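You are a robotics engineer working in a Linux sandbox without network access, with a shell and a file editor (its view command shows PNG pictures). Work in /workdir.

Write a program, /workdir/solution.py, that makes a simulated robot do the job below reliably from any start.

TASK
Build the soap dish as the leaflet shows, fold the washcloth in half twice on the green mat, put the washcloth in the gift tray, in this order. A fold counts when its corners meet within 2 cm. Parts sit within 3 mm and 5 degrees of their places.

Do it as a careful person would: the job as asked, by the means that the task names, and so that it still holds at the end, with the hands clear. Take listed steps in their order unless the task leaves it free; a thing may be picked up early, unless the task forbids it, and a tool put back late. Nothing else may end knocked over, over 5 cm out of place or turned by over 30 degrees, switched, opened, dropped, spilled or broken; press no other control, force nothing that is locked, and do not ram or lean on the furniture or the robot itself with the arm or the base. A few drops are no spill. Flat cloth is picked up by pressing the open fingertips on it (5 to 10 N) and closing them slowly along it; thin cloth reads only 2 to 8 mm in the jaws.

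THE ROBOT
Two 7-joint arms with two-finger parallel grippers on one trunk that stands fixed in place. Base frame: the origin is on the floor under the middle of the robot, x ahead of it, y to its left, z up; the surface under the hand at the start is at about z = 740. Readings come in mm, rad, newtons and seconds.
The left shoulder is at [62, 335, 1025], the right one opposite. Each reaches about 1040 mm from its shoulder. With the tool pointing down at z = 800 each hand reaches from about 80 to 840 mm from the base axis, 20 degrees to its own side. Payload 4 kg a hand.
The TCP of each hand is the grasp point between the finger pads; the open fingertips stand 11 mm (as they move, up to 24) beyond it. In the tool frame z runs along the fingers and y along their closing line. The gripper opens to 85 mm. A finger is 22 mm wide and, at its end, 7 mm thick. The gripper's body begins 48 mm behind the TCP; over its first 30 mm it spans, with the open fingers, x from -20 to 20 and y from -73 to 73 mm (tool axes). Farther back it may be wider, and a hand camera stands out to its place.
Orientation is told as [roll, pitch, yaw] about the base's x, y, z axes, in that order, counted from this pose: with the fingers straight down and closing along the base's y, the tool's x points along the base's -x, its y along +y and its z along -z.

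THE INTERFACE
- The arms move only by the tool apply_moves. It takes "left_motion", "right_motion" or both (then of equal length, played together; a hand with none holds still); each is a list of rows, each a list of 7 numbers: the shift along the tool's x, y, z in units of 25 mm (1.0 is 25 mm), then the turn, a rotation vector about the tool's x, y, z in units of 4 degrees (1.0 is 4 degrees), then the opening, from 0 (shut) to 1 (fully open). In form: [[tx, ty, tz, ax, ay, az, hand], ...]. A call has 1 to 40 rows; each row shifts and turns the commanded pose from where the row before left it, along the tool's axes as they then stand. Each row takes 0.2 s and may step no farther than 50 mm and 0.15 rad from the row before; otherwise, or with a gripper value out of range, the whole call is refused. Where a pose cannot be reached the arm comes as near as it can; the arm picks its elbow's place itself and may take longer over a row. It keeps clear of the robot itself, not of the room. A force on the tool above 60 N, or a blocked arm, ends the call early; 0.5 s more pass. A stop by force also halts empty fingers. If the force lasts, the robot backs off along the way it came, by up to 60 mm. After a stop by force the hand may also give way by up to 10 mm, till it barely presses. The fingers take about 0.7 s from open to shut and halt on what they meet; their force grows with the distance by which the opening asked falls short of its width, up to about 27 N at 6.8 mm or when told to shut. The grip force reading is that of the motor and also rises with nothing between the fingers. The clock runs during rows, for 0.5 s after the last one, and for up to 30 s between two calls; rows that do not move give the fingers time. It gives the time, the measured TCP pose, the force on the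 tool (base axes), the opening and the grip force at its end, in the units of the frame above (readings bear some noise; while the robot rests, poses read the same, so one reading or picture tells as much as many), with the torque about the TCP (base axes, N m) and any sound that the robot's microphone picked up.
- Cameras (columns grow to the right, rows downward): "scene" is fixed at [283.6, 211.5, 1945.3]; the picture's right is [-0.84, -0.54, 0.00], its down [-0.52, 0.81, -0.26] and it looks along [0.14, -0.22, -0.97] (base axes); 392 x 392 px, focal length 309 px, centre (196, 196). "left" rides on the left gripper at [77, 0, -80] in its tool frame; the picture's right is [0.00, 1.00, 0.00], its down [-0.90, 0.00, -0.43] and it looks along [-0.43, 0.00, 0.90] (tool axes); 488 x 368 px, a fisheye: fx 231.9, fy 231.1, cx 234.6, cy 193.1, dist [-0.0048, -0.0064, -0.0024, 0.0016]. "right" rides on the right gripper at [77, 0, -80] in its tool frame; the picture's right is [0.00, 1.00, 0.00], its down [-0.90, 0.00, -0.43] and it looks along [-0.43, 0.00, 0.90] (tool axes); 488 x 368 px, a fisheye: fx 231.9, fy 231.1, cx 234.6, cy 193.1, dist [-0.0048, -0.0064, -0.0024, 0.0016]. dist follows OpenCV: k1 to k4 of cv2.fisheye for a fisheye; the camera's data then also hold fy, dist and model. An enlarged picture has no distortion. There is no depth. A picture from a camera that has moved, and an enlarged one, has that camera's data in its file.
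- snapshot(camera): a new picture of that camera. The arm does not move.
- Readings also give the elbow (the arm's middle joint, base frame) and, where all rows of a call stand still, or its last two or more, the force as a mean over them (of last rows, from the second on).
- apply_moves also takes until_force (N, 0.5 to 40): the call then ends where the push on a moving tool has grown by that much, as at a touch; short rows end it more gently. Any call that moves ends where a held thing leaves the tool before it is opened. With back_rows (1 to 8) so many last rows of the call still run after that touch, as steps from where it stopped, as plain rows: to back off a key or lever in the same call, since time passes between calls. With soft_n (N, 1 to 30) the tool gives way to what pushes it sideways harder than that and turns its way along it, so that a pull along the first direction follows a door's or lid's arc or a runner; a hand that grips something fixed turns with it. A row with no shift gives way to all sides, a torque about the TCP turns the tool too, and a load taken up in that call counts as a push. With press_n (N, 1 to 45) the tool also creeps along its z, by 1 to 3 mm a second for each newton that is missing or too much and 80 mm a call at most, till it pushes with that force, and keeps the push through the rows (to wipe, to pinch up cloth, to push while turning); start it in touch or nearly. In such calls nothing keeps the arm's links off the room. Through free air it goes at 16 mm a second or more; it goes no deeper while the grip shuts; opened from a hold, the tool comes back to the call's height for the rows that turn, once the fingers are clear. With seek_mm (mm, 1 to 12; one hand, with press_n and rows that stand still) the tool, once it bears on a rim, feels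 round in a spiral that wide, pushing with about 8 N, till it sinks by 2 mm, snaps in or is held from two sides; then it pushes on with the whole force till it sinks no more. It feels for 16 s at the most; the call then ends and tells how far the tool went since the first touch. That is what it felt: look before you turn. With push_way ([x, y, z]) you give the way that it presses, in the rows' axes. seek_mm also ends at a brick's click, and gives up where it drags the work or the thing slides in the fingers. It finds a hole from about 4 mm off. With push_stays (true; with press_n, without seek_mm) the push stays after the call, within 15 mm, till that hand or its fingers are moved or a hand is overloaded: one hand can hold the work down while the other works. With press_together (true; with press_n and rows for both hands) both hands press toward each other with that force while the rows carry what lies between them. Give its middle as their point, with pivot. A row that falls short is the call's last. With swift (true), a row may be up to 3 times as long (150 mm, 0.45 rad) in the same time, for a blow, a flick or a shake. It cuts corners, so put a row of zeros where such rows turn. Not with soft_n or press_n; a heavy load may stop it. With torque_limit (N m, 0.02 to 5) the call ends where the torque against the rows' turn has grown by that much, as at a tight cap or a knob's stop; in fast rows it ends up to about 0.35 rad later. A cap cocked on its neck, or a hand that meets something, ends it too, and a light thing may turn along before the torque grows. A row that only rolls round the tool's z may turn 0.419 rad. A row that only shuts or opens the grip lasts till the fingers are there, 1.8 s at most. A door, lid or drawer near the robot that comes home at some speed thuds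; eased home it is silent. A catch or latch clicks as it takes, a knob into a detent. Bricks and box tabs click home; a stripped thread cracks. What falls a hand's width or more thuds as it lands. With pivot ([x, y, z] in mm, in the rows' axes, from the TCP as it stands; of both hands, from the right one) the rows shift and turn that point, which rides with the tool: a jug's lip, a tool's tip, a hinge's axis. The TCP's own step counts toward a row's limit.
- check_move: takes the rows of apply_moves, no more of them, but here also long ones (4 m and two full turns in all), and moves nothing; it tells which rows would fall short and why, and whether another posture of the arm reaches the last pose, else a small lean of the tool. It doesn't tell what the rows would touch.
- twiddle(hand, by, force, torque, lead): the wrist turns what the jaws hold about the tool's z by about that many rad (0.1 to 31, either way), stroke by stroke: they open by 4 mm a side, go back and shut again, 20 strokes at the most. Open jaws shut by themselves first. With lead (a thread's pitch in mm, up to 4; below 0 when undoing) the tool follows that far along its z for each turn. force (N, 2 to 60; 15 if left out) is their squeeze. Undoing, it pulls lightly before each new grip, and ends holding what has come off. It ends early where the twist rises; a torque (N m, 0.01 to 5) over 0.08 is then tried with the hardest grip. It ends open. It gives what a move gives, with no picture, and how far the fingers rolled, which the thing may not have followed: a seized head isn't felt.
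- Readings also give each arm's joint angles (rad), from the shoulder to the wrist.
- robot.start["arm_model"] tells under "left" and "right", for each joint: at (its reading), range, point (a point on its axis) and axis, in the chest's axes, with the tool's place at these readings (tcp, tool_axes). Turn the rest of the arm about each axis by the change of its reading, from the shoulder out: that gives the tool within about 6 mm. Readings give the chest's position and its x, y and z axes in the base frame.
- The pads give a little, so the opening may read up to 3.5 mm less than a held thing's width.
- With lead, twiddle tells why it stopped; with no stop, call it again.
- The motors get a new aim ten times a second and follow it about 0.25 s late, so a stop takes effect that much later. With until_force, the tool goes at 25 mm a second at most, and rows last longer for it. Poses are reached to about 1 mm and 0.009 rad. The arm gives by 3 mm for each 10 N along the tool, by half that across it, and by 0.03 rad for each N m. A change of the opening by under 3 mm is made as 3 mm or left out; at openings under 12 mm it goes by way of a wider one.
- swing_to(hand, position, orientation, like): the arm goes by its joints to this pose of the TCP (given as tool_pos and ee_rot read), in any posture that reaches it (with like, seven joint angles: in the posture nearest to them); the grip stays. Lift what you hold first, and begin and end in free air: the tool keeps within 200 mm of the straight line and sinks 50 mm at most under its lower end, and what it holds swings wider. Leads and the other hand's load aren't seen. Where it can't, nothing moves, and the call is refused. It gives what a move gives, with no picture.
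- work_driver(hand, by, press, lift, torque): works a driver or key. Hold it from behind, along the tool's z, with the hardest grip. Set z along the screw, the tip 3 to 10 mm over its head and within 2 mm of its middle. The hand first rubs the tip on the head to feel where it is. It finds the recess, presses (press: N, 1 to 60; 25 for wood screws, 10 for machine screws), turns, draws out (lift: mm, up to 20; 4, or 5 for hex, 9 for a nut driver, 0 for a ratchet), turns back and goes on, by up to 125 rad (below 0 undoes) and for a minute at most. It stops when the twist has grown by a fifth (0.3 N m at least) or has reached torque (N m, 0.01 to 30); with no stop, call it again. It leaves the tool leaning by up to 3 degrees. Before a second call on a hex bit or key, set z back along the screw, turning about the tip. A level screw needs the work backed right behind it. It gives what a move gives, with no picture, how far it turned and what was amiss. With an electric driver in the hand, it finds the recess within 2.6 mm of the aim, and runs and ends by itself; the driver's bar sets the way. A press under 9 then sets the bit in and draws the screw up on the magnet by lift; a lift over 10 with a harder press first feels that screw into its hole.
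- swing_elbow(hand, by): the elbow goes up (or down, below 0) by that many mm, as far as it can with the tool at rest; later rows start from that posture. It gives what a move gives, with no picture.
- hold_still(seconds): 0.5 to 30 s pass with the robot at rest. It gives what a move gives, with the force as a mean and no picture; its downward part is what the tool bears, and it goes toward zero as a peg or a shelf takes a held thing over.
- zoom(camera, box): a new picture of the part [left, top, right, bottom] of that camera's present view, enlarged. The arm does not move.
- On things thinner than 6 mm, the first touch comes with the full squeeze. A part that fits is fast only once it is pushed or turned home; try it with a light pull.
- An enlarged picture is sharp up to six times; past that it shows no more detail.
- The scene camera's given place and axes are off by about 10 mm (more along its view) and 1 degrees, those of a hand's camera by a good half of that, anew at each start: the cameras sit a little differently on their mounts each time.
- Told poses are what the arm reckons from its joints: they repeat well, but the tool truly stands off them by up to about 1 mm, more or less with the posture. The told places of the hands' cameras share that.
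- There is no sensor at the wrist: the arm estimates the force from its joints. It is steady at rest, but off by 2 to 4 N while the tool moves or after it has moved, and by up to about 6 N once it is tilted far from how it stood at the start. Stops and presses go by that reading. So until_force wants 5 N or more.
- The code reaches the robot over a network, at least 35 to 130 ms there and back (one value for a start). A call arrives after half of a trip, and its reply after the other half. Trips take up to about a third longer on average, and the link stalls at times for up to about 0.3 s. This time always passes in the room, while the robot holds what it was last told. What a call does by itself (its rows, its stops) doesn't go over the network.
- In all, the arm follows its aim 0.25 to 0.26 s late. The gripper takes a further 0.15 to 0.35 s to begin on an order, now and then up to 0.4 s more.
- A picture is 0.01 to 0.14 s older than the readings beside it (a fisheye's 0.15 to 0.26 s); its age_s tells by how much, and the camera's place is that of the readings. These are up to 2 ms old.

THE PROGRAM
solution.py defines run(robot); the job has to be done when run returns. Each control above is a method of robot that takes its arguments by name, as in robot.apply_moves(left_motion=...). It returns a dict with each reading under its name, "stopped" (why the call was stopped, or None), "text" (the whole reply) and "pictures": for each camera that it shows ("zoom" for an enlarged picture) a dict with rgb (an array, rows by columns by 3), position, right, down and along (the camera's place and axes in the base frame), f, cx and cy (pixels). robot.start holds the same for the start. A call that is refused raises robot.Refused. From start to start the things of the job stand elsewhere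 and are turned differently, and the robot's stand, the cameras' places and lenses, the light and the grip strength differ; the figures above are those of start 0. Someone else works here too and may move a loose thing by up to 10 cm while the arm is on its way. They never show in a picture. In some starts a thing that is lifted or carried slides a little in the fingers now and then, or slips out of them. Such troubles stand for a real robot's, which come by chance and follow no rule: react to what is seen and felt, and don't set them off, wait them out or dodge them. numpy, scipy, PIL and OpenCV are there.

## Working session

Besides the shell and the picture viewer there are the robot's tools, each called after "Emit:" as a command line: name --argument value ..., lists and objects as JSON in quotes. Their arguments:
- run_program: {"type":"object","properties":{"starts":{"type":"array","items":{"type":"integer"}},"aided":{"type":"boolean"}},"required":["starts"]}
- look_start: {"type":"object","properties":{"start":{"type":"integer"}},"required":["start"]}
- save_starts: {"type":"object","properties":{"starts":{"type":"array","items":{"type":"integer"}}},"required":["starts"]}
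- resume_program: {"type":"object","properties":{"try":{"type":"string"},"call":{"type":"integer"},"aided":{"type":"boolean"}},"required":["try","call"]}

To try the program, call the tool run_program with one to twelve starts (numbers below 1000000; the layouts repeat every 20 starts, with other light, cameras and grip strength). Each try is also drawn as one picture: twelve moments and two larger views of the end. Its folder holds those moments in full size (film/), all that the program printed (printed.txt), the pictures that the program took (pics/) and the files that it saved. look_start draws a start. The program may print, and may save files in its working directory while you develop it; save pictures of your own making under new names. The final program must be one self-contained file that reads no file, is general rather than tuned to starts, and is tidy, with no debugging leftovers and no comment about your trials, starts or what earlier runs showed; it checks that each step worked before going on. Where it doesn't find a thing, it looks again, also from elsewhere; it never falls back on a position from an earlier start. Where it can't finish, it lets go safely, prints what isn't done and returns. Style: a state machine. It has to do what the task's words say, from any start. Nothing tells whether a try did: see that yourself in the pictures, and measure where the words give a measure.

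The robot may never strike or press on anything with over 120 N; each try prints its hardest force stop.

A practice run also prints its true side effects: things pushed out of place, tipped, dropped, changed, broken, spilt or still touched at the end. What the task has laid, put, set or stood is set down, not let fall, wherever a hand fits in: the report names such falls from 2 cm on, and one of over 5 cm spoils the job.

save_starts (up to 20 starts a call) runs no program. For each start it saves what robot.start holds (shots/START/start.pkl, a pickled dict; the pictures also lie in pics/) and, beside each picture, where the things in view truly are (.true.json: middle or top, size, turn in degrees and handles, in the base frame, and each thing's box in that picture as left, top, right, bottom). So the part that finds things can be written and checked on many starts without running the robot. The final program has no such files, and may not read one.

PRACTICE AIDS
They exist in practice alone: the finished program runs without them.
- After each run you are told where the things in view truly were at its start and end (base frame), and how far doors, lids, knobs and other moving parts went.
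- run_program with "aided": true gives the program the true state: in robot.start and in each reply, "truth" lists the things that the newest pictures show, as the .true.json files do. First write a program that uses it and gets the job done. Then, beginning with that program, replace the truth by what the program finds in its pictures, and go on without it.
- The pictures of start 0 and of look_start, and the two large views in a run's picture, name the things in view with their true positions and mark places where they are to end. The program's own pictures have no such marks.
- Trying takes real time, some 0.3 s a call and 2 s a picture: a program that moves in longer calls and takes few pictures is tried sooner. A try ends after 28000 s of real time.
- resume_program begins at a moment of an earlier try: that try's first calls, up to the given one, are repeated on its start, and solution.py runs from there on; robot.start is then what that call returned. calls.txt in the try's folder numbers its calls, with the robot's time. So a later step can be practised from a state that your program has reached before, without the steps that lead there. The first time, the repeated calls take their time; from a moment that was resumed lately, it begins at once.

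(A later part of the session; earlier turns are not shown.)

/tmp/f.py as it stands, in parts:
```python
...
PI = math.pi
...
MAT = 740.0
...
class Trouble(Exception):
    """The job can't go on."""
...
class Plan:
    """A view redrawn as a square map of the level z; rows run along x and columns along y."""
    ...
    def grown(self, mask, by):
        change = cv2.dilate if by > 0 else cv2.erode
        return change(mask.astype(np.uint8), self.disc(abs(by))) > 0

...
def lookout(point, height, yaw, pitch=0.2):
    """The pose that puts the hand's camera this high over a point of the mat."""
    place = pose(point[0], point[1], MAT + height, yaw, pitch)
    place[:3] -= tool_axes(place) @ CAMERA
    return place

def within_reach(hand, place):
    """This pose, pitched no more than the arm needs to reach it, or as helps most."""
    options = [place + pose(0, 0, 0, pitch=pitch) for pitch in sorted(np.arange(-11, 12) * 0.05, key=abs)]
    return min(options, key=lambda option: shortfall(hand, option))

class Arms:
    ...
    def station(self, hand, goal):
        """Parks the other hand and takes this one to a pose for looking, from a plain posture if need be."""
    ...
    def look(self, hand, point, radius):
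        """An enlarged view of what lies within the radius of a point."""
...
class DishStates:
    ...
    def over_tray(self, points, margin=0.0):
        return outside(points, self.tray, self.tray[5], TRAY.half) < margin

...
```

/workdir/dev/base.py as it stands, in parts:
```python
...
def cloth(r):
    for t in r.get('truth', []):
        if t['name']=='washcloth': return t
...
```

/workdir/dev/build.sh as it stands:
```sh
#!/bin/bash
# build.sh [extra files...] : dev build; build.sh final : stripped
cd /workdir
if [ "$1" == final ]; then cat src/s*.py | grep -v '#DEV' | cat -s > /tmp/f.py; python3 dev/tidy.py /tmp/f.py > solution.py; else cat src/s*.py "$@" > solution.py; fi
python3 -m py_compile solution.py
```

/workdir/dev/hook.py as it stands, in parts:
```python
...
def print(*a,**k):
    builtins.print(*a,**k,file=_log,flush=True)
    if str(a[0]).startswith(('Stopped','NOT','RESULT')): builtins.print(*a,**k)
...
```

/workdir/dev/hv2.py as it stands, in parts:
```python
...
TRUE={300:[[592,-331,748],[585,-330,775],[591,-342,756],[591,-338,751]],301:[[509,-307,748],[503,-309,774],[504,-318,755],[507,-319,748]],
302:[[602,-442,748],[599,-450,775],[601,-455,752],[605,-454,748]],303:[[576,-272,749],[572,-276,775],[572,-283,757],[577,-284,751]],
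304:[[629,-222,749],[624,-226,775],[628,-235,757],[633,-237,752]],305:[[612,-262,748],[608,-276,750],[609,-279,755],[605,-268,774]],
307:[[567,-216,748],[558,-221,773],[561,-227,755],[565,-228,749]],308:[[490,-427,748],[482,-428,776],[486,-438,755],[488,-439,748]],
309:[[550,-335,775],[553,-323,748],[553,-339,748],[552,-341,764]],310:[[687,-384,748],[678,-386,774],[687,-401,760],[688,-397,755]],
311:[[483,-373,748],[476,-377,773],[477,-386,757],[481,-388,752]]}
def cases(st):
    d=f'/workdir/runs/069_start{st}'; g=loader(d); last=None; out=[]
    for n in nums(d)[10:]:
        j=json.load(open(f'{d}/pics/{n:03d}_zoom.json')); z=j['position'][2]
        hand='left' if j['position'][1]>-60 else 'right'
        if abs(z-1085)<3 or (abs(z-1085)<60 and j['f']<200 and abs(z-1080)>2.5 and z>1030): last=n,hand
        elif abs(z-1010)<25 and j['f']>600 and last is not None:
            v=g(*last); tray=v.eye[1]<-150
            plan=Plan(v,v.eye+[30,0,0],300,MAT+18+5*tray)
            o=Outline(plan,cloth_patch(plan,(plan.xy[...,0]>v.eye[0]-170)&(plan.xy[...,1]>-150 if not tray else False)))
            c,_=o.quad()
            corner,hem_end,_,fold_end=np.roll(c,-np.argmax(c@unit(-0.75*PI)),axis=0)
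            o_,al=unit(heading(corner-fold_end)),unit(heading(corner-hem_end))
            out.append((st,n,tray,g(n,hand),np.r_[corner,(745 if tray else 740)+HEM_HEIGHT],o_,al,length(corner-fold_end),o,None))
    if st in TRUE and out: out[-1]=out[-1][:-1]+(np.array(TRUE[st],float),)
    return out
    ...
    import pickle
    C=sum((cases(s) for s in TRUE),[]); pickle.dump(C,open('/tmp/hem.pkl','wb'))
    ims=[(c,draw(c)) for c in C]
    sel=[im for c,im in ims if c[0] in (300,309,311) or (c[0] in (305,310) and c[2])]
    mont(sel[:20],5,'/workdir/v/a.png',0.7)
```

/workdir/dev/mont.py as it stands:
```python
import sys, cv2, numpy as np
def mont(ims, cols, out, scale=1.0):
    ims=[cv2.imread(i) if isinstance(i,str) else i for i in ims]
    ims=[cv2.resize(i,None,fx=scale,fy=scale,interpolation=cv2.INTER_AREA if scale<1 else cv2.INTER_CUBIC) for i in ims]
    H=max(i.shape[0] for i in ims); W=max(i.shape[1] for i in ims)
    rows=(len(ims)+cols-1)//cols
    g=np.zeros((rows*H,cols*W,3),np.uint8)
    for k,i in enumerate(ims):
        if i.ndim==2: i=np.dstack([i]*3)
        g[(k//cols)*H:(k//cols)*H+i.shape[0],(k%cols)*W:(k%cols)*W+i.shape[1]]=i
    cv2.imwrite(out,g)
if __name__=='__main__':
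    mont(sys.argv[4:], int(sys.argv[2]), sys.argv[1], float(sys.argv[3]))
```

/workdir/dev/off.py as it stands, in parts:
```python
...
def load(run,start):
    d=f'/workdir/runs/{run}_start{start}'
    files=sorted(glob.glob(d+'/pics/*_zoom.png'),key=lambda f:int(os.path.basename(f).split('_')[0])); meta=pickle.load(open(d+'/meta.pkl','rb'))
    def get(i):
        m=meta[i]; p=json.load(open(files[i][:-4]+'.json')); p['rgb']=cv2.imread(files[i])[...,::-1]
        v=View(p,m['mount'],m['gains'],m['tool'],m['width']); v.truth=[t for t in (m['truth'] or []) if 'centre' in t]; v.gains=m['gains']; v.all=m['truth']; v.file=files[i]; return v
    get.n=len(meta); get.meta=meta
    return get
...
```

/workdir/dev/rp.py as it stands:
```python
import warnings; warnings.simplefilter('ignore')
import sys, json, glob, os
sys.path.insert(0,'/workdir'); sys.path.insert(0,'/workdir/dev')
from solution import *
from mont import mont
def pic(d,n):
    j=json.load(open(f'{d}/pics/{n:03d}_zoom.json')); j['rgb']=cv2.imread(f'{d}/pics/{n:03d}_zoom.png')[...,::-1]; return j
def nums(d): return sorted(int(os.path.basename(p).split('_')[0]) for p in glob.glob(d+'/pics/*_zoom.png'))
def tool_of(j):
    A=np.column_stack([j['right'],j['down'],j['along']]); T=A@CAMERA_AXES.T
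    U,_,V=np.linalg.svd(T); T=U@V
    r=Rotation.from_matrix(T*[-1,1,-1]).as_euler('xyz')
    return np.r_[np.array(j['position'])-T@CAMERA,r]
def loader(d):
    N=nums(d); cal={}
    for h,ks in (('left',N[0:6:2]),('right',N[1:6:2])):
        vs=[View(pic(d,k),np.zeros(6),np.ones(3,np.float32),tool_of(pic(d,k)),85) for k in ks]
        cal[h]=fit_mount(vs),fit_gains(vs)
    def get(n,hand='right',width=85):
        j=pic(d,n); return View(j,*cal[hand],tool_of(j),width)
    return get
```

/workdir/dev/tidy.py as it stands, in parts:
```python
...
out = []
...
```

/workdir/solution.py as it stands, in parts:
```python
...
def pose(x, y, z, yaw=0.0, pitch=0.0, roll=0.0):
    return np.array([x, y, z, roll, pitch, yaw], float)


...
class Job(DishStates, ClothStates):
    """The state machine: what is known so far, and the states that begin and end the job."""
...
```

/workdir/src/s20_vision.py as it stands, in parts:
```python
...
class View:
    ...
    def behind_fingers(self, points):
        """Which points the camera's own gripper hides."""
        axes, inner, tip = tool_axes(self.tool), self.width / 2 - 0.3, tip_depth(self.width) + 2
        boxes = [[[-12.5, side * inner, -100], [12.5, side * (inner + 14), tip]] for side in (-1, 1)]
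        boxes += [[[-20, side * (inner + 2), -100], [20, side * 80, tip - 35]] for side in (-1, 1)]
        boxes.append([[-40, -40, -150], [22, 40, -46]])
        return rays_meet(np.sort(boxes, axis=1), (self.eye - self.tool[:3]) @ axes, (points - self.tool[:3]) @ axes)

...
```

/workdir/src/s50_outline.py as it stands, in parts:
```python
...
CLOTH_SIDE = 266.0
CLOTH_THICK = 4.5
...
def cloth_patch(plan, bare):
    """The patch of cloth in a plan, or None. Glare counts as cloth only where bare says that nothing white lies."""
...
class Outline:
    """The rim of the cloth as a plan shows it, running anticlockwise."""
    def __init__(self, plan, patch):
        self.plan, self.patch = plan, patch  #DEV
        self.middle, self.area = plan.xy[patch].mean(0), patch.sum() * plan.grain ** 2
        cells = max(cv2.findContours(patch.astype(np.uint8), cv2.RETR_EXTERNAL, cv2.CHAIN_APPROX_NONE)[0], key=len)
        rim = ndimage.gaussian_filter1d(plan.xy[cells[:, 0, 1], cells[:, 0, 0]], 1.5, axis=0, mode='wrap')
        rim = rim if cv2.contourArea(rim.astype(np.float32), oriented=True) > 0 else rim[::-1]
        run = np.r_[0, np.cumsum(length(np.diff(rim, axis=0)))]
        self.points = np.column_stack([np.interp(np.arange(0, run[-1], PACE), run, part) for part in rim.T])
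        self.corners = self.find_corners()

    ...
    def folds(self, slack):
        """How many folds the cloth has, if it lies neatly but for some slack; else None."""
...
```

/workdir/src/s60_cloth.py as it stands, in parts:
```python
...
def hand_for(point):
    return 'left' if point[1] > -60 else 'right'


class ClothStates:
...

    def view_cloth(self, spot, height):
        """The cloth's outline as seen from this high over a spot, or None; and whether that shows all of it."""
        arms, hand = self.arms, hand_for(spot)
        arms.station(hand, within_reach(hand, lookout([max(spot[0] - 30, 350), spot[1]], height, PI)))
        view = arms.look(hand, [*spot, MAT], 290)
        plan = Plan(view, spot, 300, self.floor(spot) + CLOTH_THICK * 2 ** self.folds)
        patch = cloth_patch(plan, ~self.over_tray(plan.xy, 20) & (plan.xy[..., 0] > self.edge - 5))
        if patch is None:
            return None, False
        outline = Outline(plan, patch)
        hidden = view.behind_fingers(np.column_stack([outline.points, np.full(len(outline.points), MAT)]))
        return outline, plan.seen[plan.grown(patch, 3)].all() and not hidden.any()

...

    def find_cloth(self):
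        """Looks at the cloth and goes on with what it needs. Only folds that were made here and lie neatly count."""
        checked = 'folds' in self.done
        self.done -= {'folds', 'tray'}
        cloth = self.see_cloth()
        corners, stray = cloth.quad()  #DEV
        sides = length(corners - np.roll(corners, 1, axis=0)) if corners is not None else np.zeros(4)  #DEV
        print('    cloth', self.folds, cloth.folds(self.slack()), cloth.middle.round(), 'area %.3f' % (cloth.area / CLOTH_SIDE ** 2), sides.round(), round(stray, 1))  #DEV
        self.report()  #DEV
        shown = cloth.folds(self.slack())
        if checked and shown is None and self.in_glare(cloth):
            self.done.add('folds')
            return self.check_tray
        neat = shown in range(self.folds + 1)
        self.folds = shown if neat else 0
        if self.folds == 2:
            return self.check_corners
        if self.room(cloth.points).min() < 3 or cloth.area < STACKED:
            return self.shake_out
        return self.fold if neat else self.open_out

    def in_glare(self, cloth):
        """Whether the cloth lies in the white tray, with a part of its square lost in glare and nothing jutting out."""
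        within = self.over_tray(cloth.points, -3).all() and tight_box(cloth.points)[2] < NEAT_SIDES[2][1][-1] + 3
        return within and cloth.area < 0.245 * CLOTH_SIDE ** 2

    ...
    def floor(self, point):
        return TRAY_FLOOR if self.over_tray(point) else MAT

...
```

```bash
cd /workdir; cp solution.py dev/final_070.py; OMP_NUM_THREADS=1 python3 dev/cr.py 070_start313 070_start317 070_start320 070_start324 070_start330 | awk '/CORNER|workdir|folds [012]/ {print; next} {printf "%s:%s ", $1, $(NF-11)} ' | cut -c1-260
python3 - <<'EOF'
import re
s=open('dev/hv2.py').read()
s=s.replace("069_start{st}'","{69+(st>311):03d}_start{st}'")
s=s.replace("def cases(st):","""TRUE.update({312:[[626,-303,748],[618,-306,774],[622,-315,756],[625,-316,748]],313:[[531,-325,749],[523,-321,774],[530,-340,758],[527,-334,750]],
314:[[570,-442,748],[559,-442,775],[564,-450,757],[569,-454,748]],315:[[529,-329,748],[522,-334,774],[522,-340,755],[528,-342,751]],
316:[[633,-286,748],[632,-292,776],[634,-299,755],[635,-296,750]],317:[[661,-277,759],[637,-273,775],[643,-291,761],[646,-289,756]],
318:[[546,-380,748],[537,-386,774],[542,-393,753],[546,-392,748]],319:[[641,-279,748],[641,-279,775],[642,-290,756],[644,-287,751]],
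320:[[594,-334,748],[594,-344,749],[598,-347,755],[587,-336,774]],324:[[620,-224,767],[629,-240,755],[629,-236,750],[626,-223,748]],
326:[[615,-335,748],[608,-342,773],[610,-349,757],[614,-350,748]],330:[[687,-406,764],[690,-402,755],[691,-389,748],[679,-391,771]]})
def cases(st):""")
s=s.replace("for s in TRUE),[])","for s in TRUE if s>311),[])").replace("if c[0] in (300,309,311) or (c[0] in (305,310) and c[2])","if c[0] in (313,317,320,324,330)")
open('dev/hv2.py','w').write(s)
EOF
python3 dev/hv2.py
```

```text
/workdir/runs/070_start313
189:56.] 207 [512.  34.] area 1.00 folds 0 sides [261. 266. 267. 267.] stray 4.4
223 [440.  26.] area 0.50 folds 1 sides [129. 131. 269. 272.] stray 2.7
239 [432. -46.] area 0.25 folds 2 sides [128. 129. 133. 139.] stray 5.7
   242 CORNER top 18.4 side 138.7 bottom 4.6
254:-134.] 259:area /workdir/runs/070_start317
199:316.] 206:92.] 224 [586.  75.] area 0.99 folds 0 sides [260. 263. 266. 267.] stray 4.1
239 [515.  61.] area 0.50 folds 1 sides [128. 131. 269. 269.] stray 3.0
255 [507. -13.] area 0.24 folds 2 sides [128. 128. 131. 136.] stray 3.7
   258 CORNER top 16.4 side 136.2 bottom 1.4
270:area 275:area /workdir/runs/070_start320
181:268.] 188:64.] 203:65.] 221 [535.  37.] area 1.00 folds 0 sides [263. 263. 266. 267.] stray 6.9
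236 [463.  25.] area 0.51 folds 1 sides [129. 134. 272. 276.] stray 4.1
252 [455. -45.] area 0.26 folds 2 sides [130. 131. 134. 139.] stray 4.5
   255 CORNER top 14.7 side 139.0 bottom 8.9
266:-116.] 272 [ 649. -273.] area 0.26 folds 2 sides [130. 131. 134. 140.] stray 4.6
   274 CORNER top 22.6 side 140.5 bottom 3.9
289:area 305:51.] 322:38.] 338:26.] 354:area 367:69.] 380:60.] 393:57.] 406:57.] 422 [532.  40.] area 1.02 folds 0 sides [266. 266. 268. 271.] stray 3.5
441 [458.  30.] area 0.51 folds 1 sides [130. 131. 268. 281.] stray 5.6
461 [450. -41.] area 0.26 folds 2 sides [131. 132. 135. 141.] stray 4.2
   467 CORNER top 12.2 side 141.1 bottom 15.4
488 [450. -41.] area 0.26 folds 2 sides [130. 131. 134. 141.] stray 5.0
   491 CORNER top 12.0 side 140.7 bottom 14.8
501:-112.] 507 [ 650. -272.] area 0.27 folds 2 sides [132. 133. 136. 144.] stray 5.3
   509 CORNER top 8.9 side 144.2 bottom 24.9
524:-23.] 537:27.] 550:area 565:27.] 581 [532.  38.] area 1.03 folds 0 sides [267. 268. 269. 270.] stray 2.9
599 [458.  29.] area 0.51 folds 1 sides [130. 130. 273. 276.] stray 3.9
619 [453. -42.] area 0.27 folds 2 sides [132. 135. 138. 140.] stray 4.7
   625 CORNER top 13.5 side 139.6 bottom 11.3
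646 [453. -42.] area 0.26 folds 2 sides [131. 134. 138. 139.] stray 5.3
   649 CORNER top 13.2 side 138.8 bottom 9.9
659:-114.] 664 [ 652. -278.] area 0.26 folds 2 sides [131. 132. 139. 141.] stray 7.1
   666 CORNER top 15.2 side 141.5 bottom 13.2
/workdir/runs/070_start324
181:area 188:209.] 205 [576. 192.] area 1.01 folds 0 sides [265. 265. 268. 269.] stray 3.5
221 [506. 178.] area 0.51 folds 1 sides [131. 133. 269. 274.] stray 4.0
237 [503. 106.] area 0.26 folds 2 sides [130. 132. 133. 141.] stray 3.8
   239 CORNER top 19.2 side 141.5 bottom 9.2
253:234.] 270 [581. 206.] area 1.02 folds 0 sides [265. 268. 268. 269.] stray 4.1
289 [507. 197.] area 0.51 folds 1 sides [130. 131. 266. 281.] stray 7.9
305 [500. 128.] area 0.26 folds 2 sides [131. 131. 135. 144.] stray 4.8
   307 CORNER top 18.7 side 143.9 bottom 14.6
319:area 324 [ 689. -175.] area 0.27 folds 2 sides [130. 133. 137. 149.] stray 7.3
   326 CORNER top 15.2 side 149.0 bottom 28.3
342:218.] 349:194.] 363:191.] 377:191.] 393:192.] 409 [582. 205.] area 1.02 folds 0 sides [266. 267. 268. 268.] stray 3.9
428 [512. 198.] area 0.51 folds 1 sides [131. 133. 271. 273.] stray 4.2
443 [506. 123.] area 0.25 folds 2 sides [130. 130. 136. 138.] stray 8.0
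   445 CORNER top 20.1 side 138.0 bottom 1.5
458:233.] 474 [581. 205.] area 1.01 folds 0 sides [265. 265. 267. 270.] stray 5.3
492:193.] 508:201.] 524:200.] 540:197.] 555:213.] 568:238.] 584:207.] 590:196.] 606 [573. 206.] area 1.02 folds 0 sides [267. 267. 267. 268.] stray 3.6
624 [500. 201.] area 0.51 folds 1 sides [130. 133. 269. 278.] stray 4.1
639 [487. 125.] area 0.26 folds 2 sides [130. 131. 133. 143.] stray 4.6
   641 CORNER top 22.1 side 143.5 bottom 10.3
653:267.] 663:276.] 674:264.] 686:207.] 697:214.] 707:204.] 719:area 729:area 742:221.] 754:217.] 770 [581. 205.] area 1.01 folds 0 sides [263. 265. 267. 271.] stray 3.2
788 [508. 192.] area 0.51 folds 1 sides [131. 131. 270. 278.] stray 7.9
803 [501. 122.] area 0.26 folds 2 sides [131. 132. 135. 143.] stray 5.5
   805 CORNER top 15.9 side 143.2 bottom 16.0
816:-20.] 821 [ 691. -175.] area 0.27 folds 2 sides [130. 131. 137. 148.] stray 8.1
   823 CORNER top 18.7 side 148.0 bottom 22.9
/workdir/runs/070_start330
200:221.] 207:8.] 225 [632.  -5.] area 1.01 folds 0 sides [263. 265. 268. 269.] stray 3.5
241 [564. -22.] area 0.50 folds 1 sides [130. 133. 267. 268.] stray 2.1
257 [563. -96.] area 0.25 folds 2 sides [129. 129. 132. 137.] stray 3.0
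   259 CORNER top 17.9 side 137.0 bottom 1.6
270:-182.] 276 [ 743. -335.] area 0.25 folds 2 sides [130. 132. 134. 138.] stray 5.5
   278 CORNER top 19.6 side 138.2 bottom 2.2
292:-28.] 309:31.] 315:3.] 331 [618.   2.] area 1.01 folds 0 sides [265. 267. 267. 267.] stray 3.9
351 [544.  -8.] area 0.50 folds 1 sides [129. 130. 267. 275.] stray 5.4
366 [535. -78.] area 0.26 folds 2 sides [130. 132. 132. 141.] stray 4.5
   368 CORNER top 16.4 side 140.6 bottom 10.4
379:-179.] 384 [ 735. -332.] area 0.27 folds 2 sides [132. 133. 134. 146.] stray 5.4
   386 CORNER top 14.9 side 146.3 bottom 23.3
400:area 413:8.] 429 [620.  10.] area 1.01 folds 0 sides [263. 267. 268. 268.] stray 2.8
448 [548.  -1.] area 0.51 folds 1 sides [129. 131. 268. 276.] stray 5.8
463 [544. -74.] area 0.26 folds 2 sides [130. 132. 136. 139.] stray 5.7
   465 CORNER top 17.9 side 138.7 bottom 5.0
475:-177.] 481 [ 743. -333.] area 0.27 folds 2 sides [129. 133. 139. 146.] stray 7.1
   483 CORNER top 19.4 side 145.5 bottom 17.2
312/266 top 13.7 bot 13.5 true depth (low..top) [15.7  2.8  3.9 13. ] along [10.4  8.4  5.5  2.2] spread 13.0
313/242 top 18.4 bot 4.6 true depth (low..top) [-195.9 -205.3 -210.9 -192.9] along [185.8 182.4 185.8 177.5] spread 20.2
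314/269 top 14.9 bot 8.7 true depth (low..top) [14.   2.   6.1 14.2] along [14.  12.3  7.5  3. ] spread 15.6
315/259 top 14.6 bot 11.1 true depth (low..top) [16.9  3.9  5.2 11.2] along [10.3 10.   3.9  3.5] spread 13.0
316/259 top 13.7 bot 9.8 true depth (low..top) [18.9  8.8  5.8 12.9] along [5.  6.2 5.  3.6] spread 13.0
317/258 top 16.4 bot 1.4 true depth (low..top) [-193.2 -179.7 -195.5 -178.2] along [230.4 244.1 227.6 219.8] spread 24.3
318/259 top 12.9 bot 17.0 true depth (low..top) [18.8  6.8  5.6 12.5] along [10.9 10.8  6.8  1.9] spread 13.6
319/260 top 15.2 bot 8.3 true depth (low..top) [14.   6.1  3.1 14. ] along [4.7 8.  6.1 4.7] spread 11.0
320/666 top 15.2 bot 13.2 true depth (low..top) [17.1  7.1  4.1 15.3] along [ 8.5  7.8 11.5  1.4] spread 15.6
324/823 top 18.7 bot 22.9 true depth (low..top) [19.   6.4  2.4 17.3] along [ 7.8 11.3 11.5  1.9] spread 18.4
326/260 top 13.7 bot 17.2 true depth (low..top) [20.   5.3  6.8 14. ] along [11.4  7.7  3.9  3.3] spread 15.0
330/483 top 19.4 bot 17.2 true depth (low..top) [21.3  8.4  4.4 19.7] along [14.7 12.1  8.6  2.6] spread 17.5
```

View /workdir/v/a.png

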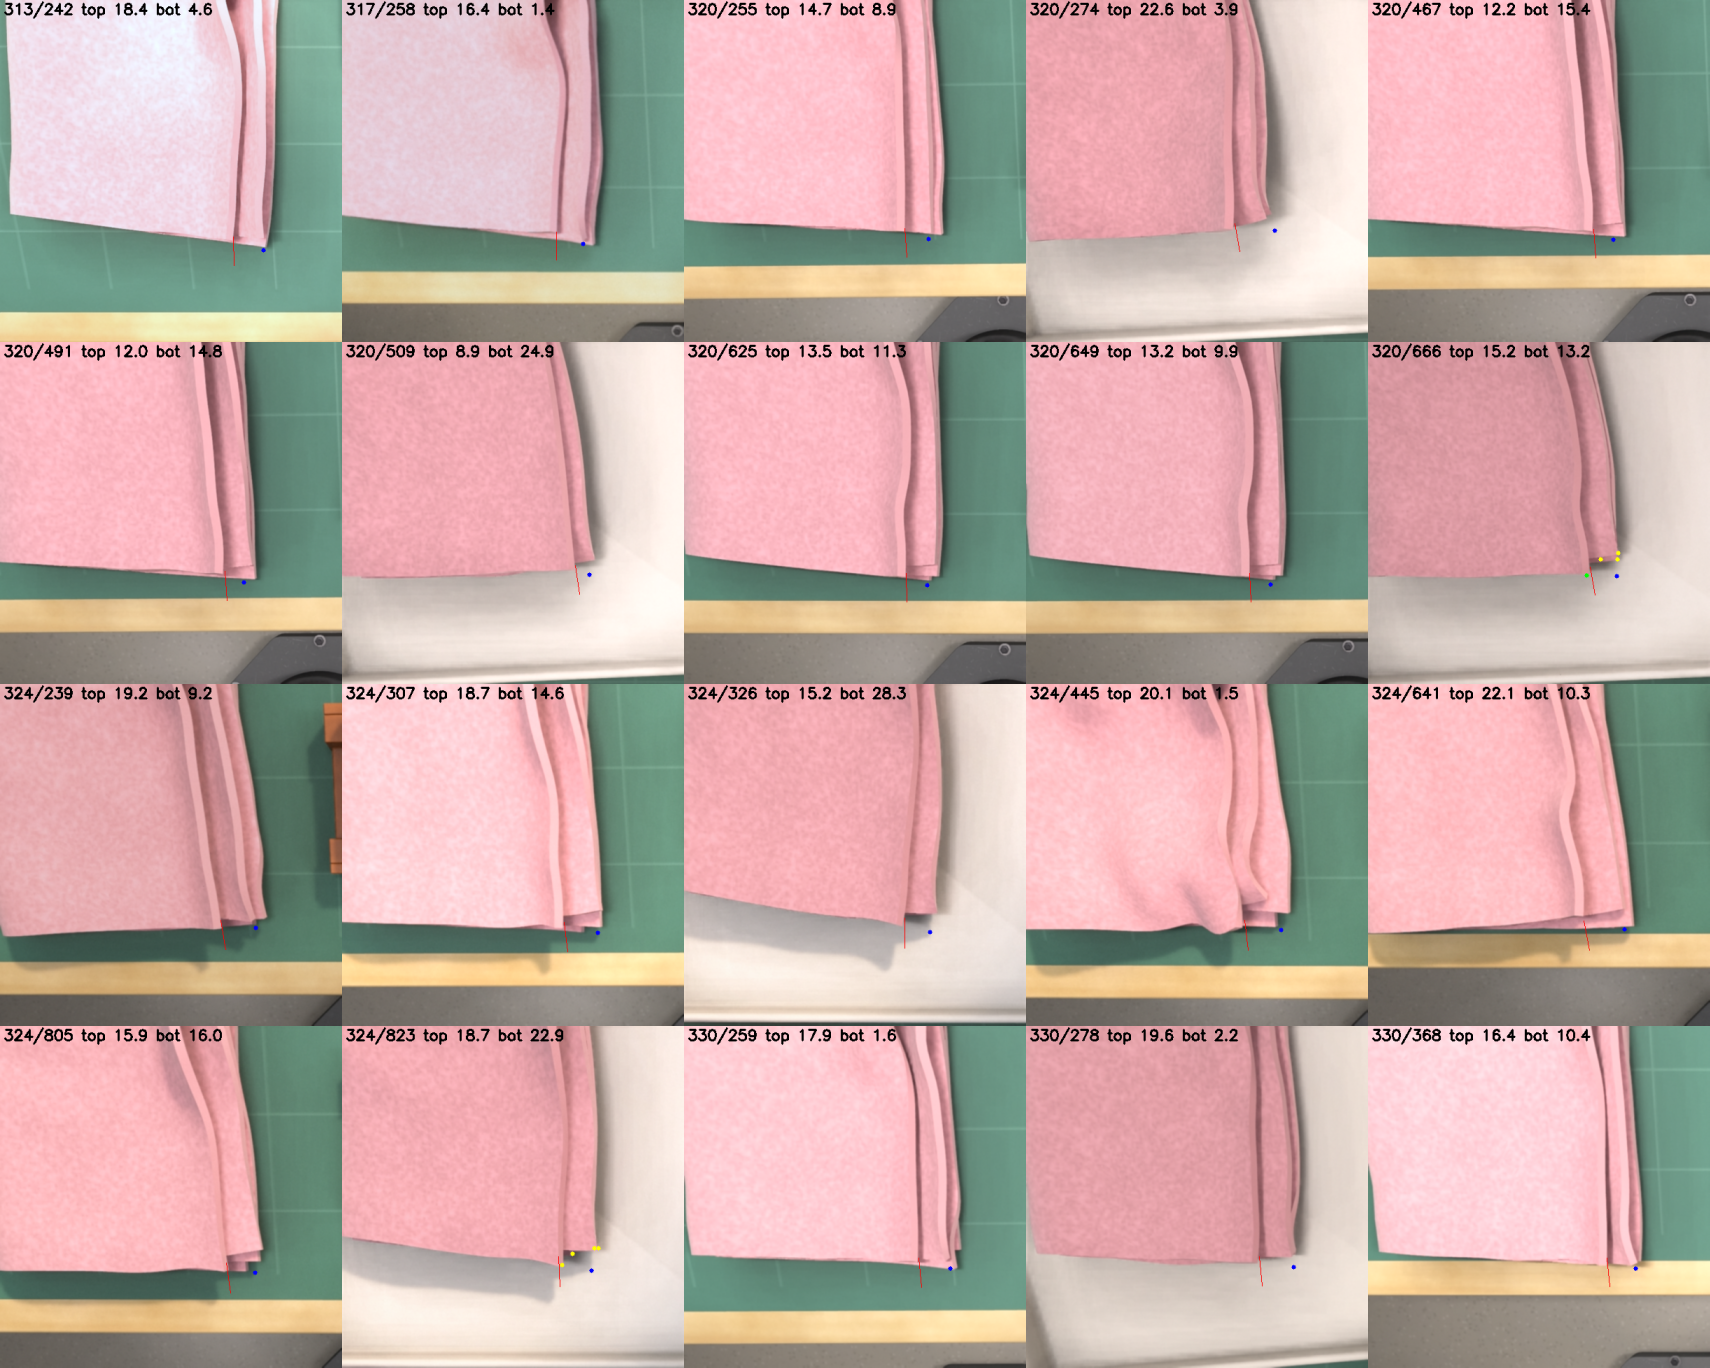

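```bash
cd /workdir; cat > /tmp/a.py <<'EOF'
import sys; sys.path.insert(0,'/workdir/dev')
from rp import *
F=[]
for st,ns in ((313,(259,)),(317,(275,))):
    d=f'/workdir/runs/070_start{st}'; N=nums(d)
    soap=[n for n in N if 150<n<175 and pic(d,n)['f']>480][:1]
    sel=list(ns)+[N[N.index(ns[0])+1]]+soap
    F+=[f'{d}/pics/{n:03d}_zoom.png' for n in sel]
    for n in sel: print(st,n,pic(d,n)['position'],pic(d,n)['f'])
    m=[(pic(d,n)['rgb'].mean(),(((pic(d,n)['rgb']/255.)**2.2).mean()),np.median(pic(d,n)['rgb'].mean(2)),pic(d,n)['f']) for n in N[6::4]]
    print(np.round(m,2).tolist())
mont(F,3,'/workdir/v/a.png',0.75)
EOF
python3 /tmp/a.py; grep -n "" runs/070_start313/calls.txt | tail -16 | cut -d: -f2 | tr '\n' ';'; echo; tail -16 runs/070_start317/calls.txt | tr '\n' ';'
```

```text
313 259 [544.0, -308.0, 1085.0] 199.2
313 261 [572.4, -307.9, 1080.4] 182.3
313 162 [623.5, -228.7, 886.1] 529.5
[[141.81, 0.34, 143.67, 182.3], [122.27, 0.26, 119.0, 182.3], [122.03, 0.26, 127.0, 221.9], [118.27, 0.24, 124.0, 336.9], [97.69, 0.17, 88.67, 553.1], [155.77, 0.43, 154.33, 571.2], [133.31, 0.31, 128.83, 182.3], [124.45, 0.28, 128.0, 221.0], [97.73, 0.21, 77.33, 328.6], [143.91, 0.36, 132.67, 529.5], [127.15, 0.29, 130.33, 222.5], [119.84, 0.25, 120.33, 327.6], [105.08, 0.21, 107.0, 199.3], [190.25, 0.58, 218.0, 643.8], [135.38, 0.31, 133.33, 199.2]]
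317 275 [654.6, -263.2, 1084.7] 199.1
317 277 [686.5, -263.0, 1079.5] 182.3
317 160 [738.0, -186.5, 885.4] 528.8
[[121.02, 0.25, 121.67, 182.4], [129.25, 0.28, 123.67, 182.3], [115.34, 0.21, 124.67, 222.4], [100.56, 0.17, 104.0, 340.5], [94.15, 0.16, 85.33, 548.8], [147.8, 0.36, 159.0, 572.7], [113.29, 0.22, 105.33, 182.3], [114.62, 0.21, 123.0, 221.2], [109.1, 0.2, 118.0, 326.1], [123.37, 0.26, 113.0, 528.8], [118.6, 0.23, 126.0, 220.9], [129.34, 0.28, 137.33, 221.5], [118.25, 0.24, 127.0, 328.2], [123.56, 0.3, 123.67, 327.5], [106.94, 0.22, 101.0, 199.5], [109.89, 0.21, 99.67, 113.8], [125.36, 0.26, 132.67, 221.9]]
211 353.1 s apply_moves;212 357.3 s apply_moves;213 358.8 s apply_moves;214 365.1 s apply_moves;215 365.2 s zoom;216 370.0 s apply_moves;217 373.7 s apply_moves;218 375.1 s apply_moves;219 378.0 s apply_moves;220 378.1 s zoom;221 379.7 s apply_moves;222 379.8 s zoom;223 382.6 s apply_moves;224 382.9 s zoom;225 383.1 s zoom;226 385.4 s apply_moves;
228 361.0 s apply_moves;229 365.2 s apply_moves;230 366.5 s apply_moves;231 372.9 s apply_moves;232 373.0 s zoom;233 377.6 s apply_moves;234 381.1 s apply_moves;235 382.5 s apply_moves;236 385.5 s apply_moves;237 385.6 s zoom;238 387.1 s apply_moves;239 387.1 s zoom;240 389.9 s apply_moves;241 390.0 s zoom;242 390.2 s zoom;243 392.6 s apply_moves;
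```

View /workdir/v/a.png

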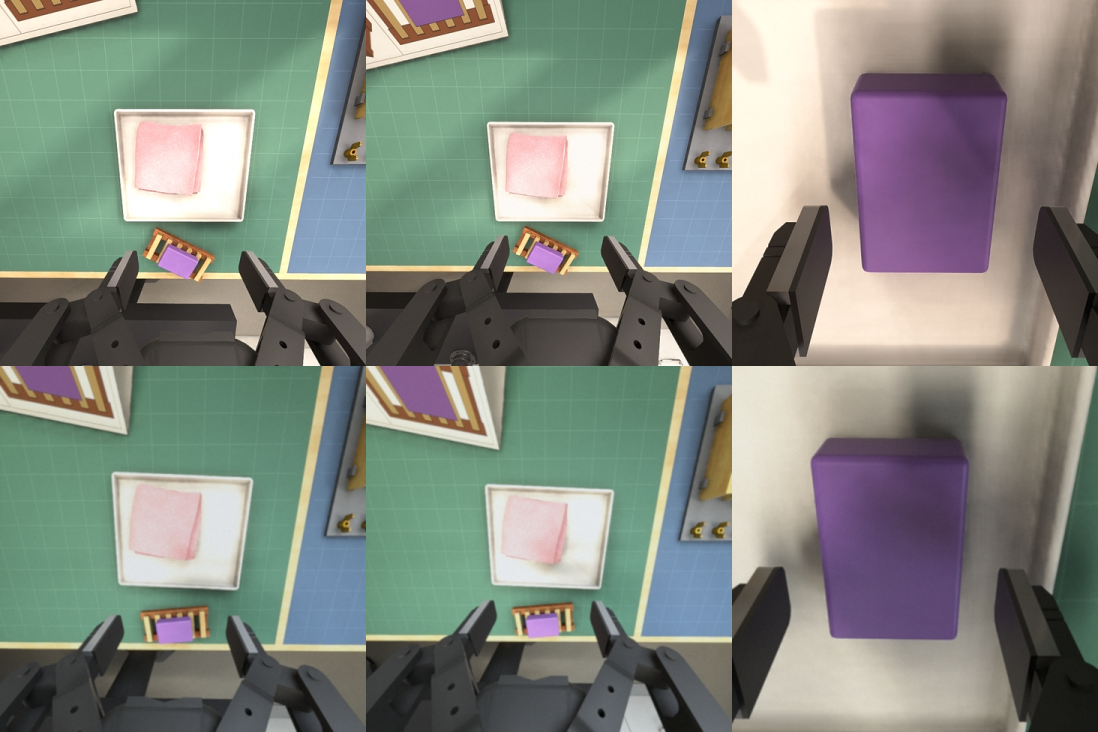

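```bash
cd /workdir; python3 - <<'EOF'
def sub(path, old, new):
    s = open(path).read()
    assert s.count(old) == 1, (path, old, s.count(old))
    open(path, 'w').write(s.replace(old, new))
c='src/s60_cloth.py'; s=open(c).read()
a=s.index('    def view_cloth(self, spot, height):'); b=s.index('    def find_cloth(self):')
new='''    def trace_cloth(self, hand, spot, radius):
        """The cloth's outline in a view of what lies round a spot, or None; and whether that shows all of it."""
        view = self.arms.look(hand, [*spot, MAT], radius)
        plan = Plan(view, spot, 300, self.floor(spot) + CLOTH_THICK * 2 ** self.folds)
        patch = cloth_patch(plan, ~self.over_tray(plan.xy, 20) & (plan.xy[..., 0] > self.edge - 5))
        if patch is None:
            return None, False
        outline = Outline(plan, patch)
        hidden = view.behind_fingers(np.column_stack([outline.points, np.full(len(outline.points), MAT)]))
        return outline, plan.seen[plan.grown(patch, 3)].all() and not hidden.any()

    def view_cloth(self, spot):
        """Traces the cloth from over a spot. A wide view may overexpose the white tray; then a narrow one is taken."""
        hand = hand_for(spot)
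        self.arms.station(hand, within_reach(hand, lookout([max(spot[0] - 30, 350), spot[1]], 345, PI)))
        outline, whole = self.trace_cloth(hand, spot, 290)
        if self.over_tray(spot) and (outline is None or outline.pale and outline.folds(0) is None):
            narrow = self.trace_cloth(hand, spot, 125)
            return narrow if narrow[1] or outline is None else (outline, whole)
        return outline, whole

    def see_cloth(self):
        """Gets the cloth's whole outline, looking first where it was last and then all over the mat."""
        around = [self.work + offset for offset in ([0, 250], [0, 0], [0, -300], [200, 200], [200, -200])]
        for spot in [self.spot] + around + [self.tray[:2]]:
            for _ in range(3):
                outline, whole = self.view_cloth(spot)
                if outline is None:
                    break
                spot = outline.middle
                if whole:
                    self.cloth, self.spot = outline, spot
                    return outline
        raise Trouble('the washcloth was not found')

'''
open(c,'w').write(s[:a]+new+s[b:])
sub(c,"return within and cloth.area < 0.245 * CLOTH_SIDE ** 2","return cloth.pale and within and cloth.area < 0.245 * CLOTH_SIDE ** 2")
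sub('src/s50_outline.py','''        cells = max(cv2.findContours(''','''        self.pale = np.percentile(plan.rgb[patch, 1], 90) > 175
        cells = max(cv2.findContours(''')
EOF
bash dev/build.sh final; cat > /tmp/a.py <<'EOF'
import sys; sys.path.insert(0,'/workdir/dev')
from rp import *
from multiprocessing import Pool
def one(d):
    g=loader(d); out=[]
    for n in nums(d)[10:]:
        j=json.load(open(f'{d}/pics/{n:03d}_zoom.json'))
        if abs(j['position'][2]-1085)<2 and j['position'][1]<-150 and 190<j['f']<210:
            v=g(n); plan=Plan(v,v.eye+[30,0,0],300,763)
            p=cloth_patch(plan,np.zeros(plan.seen.shape,bool))
            if p is None: out.append((n,None)); continue
            o=Outline(plan,p); out.append((n,round(o.area/CLOTH_SIDE**2,3),o.folds(0),int(np.percentile(plan.rgb[p,1],90)),bool(o.pale)))
    return d[-3:],out
if __name__=='__main__':
    for r in Pool(2).map(one,sorted(glob.glob('/workdir/runs/070_start*'))+['/workdir/runs/069_start310','/workdir/runs/069_start308']): print(r)
EOF
OMP_NUM_THREADS=1 python3 /tmp/a.py
```

```text
('312', [(264, np.float64(0.26), 2, 200, True)])
('313', [(259, np.float64(0.117), None, 210, True)])
('314', [(267, np.float64(0.264), 2, 190, True)])
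('315', [(257, np.float64(0.257), 2, 195, True)])
('316', [(257, np.float64(0.256), 2, 210, True)])
('317', [(275, np.float64(0.139), None, 198, True)])
('318', [(257, np.float64(0.262), 2, 165, False)])
('319', [(258, np.float64(0.255), 2, 190, True)])
('320', [(272, np.float64(0.257), 2, 210, True), (507, np.float64(0.266), 2, 204, True), (664, np.float64(0.265), 2, 184, True)])
('324', [(324, np.float64(0.269), 2, 215, True), (821, np.float64(0.266), 2, 206, True)])
('326', [(258, np.float64(0.26), 2, 174, False)])
('330', [(276, np.float64(0.255), 2, 203, True), (384, np.float64(0.266), 2, 196, True), (481, np.float64(0.267), 2, 201, True)])
('310', [(256, np.float64(0.262), 2, 209, True)])
('308', [(256, np.float64(0.26), 2, 202, True)])
```

```bash
cd /workdir; sed -i 's/(outline is None or outline.pale and outline.folds(0) is None)/(outline is None or outline.folds(0) is None)/' src/s60_cloth.py; bash dev/build.sh final; diff dev/final_070.py solution.py; cat > /tmp/a.py <<'EOF'
import sys; sys.path.insert(0,'/workdir/dev')
from rp import *
import types
for st,n,tray in ((313,259,pose(574,-305,740,-PI/2)),(312,264,pose(649,-269,740,math.radians(-175)))):
    g=loader(f'/workdir/runs/070_start{st}'); j=Job.__new__(Job); radii=[]
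    j.arms=types.SimpleNamespace(station=lambda *a:None,look=lambda h,p,r:(radii.append(r),g(n))[1])
    j.tray,j.edge,j.folds,j.work,j.spot,j.done,j.visits=tray,310,2,np.array([510.,10]),tray[:2],{'folds'},{'find_cloth':5}
    print(j.find_cloth().__name__,radii,j.done)
EOF
python3 /tmp/a.py
```

```text
1104a1105
>         self.pale = np.percentile(plan.rgb[patch, 1], 90) > 175
1296,1300c1297,1299
<     def view_cloth(self, spot, height):
<         """The cloth's outline as seen from this high over a spot, or None; and whether that shows all of it."""
<         arms, hand = self.arms, hand_for(spot)
<         arms.station(hand, within_reach(hand, lookout([max(spot[0] - 30, 350), spot[1]], height, PI)))
<         view = arms.look(hand, [*spot, MAT], 290)
---
>     def trace_cloth(self, hand, spot, radius):
>         """The cloth's outline in a view of what lies round a spot, or None; and whether that shows all of it."""
>         view = self.arms.look(hand, [*spot, MAT], radius)
1308a1308,1317
>     def view_cloth(self, spot):
>         """Traces the cloth from over a spot. A wide view may overexpose the white tray; then a narrow one is taken."""
>         hand = hand_for(spot)
>         self.arms.station(hand, within_reach(hand, lookout([max(spot[0] - 30, 350), spot[1]], 345, PI)))
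>         outline, whole = self.trace_cloth(hand, spot, 290)
>         if self.over_tray(spot) and (outline is None or outline.folds(0) is None):
>             narrow = self.trace_cloth(hand, spot, 125)
>             return narrow if narrow[1] or outline is None else (outline, whole)
>         return outline, whole
> 
1310,1312c1319
<         """Gets the cloth's whole outline, looking first where it was last and then all over the mat.
<         In the white tray it may show only from close by.
<         """
---
>         """Gets the cloth's whole outline, looking first where it was last and then all over the mat."""
1314,1316c1321
<         looks = [(spot, 345) for spot in [self.spot] + around + [self.tray[:2]]]
<         looks.insert(1 if self.over_tray(self.spot) else len(looks), (self.tray[:2], 210))
<         for spot, height in looks:
---
>         for spot in [self.spot] + around + [self.tray[:2]]:
1318c1323
<                 outline, whole = self.view_cloth(spot, height)
---
>                 outline, whole = self.view_cloth(spot)
1347c1352
<         return within and cloth.area < 0.245 * CLOTH_SIDE ** 2
---
>         return cloth.pale and within and cloth.area < 0.245 * CLOTH_SIDE ** 2
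check_tray [290, 125] {'folds'}
check_corners [290] set()
```

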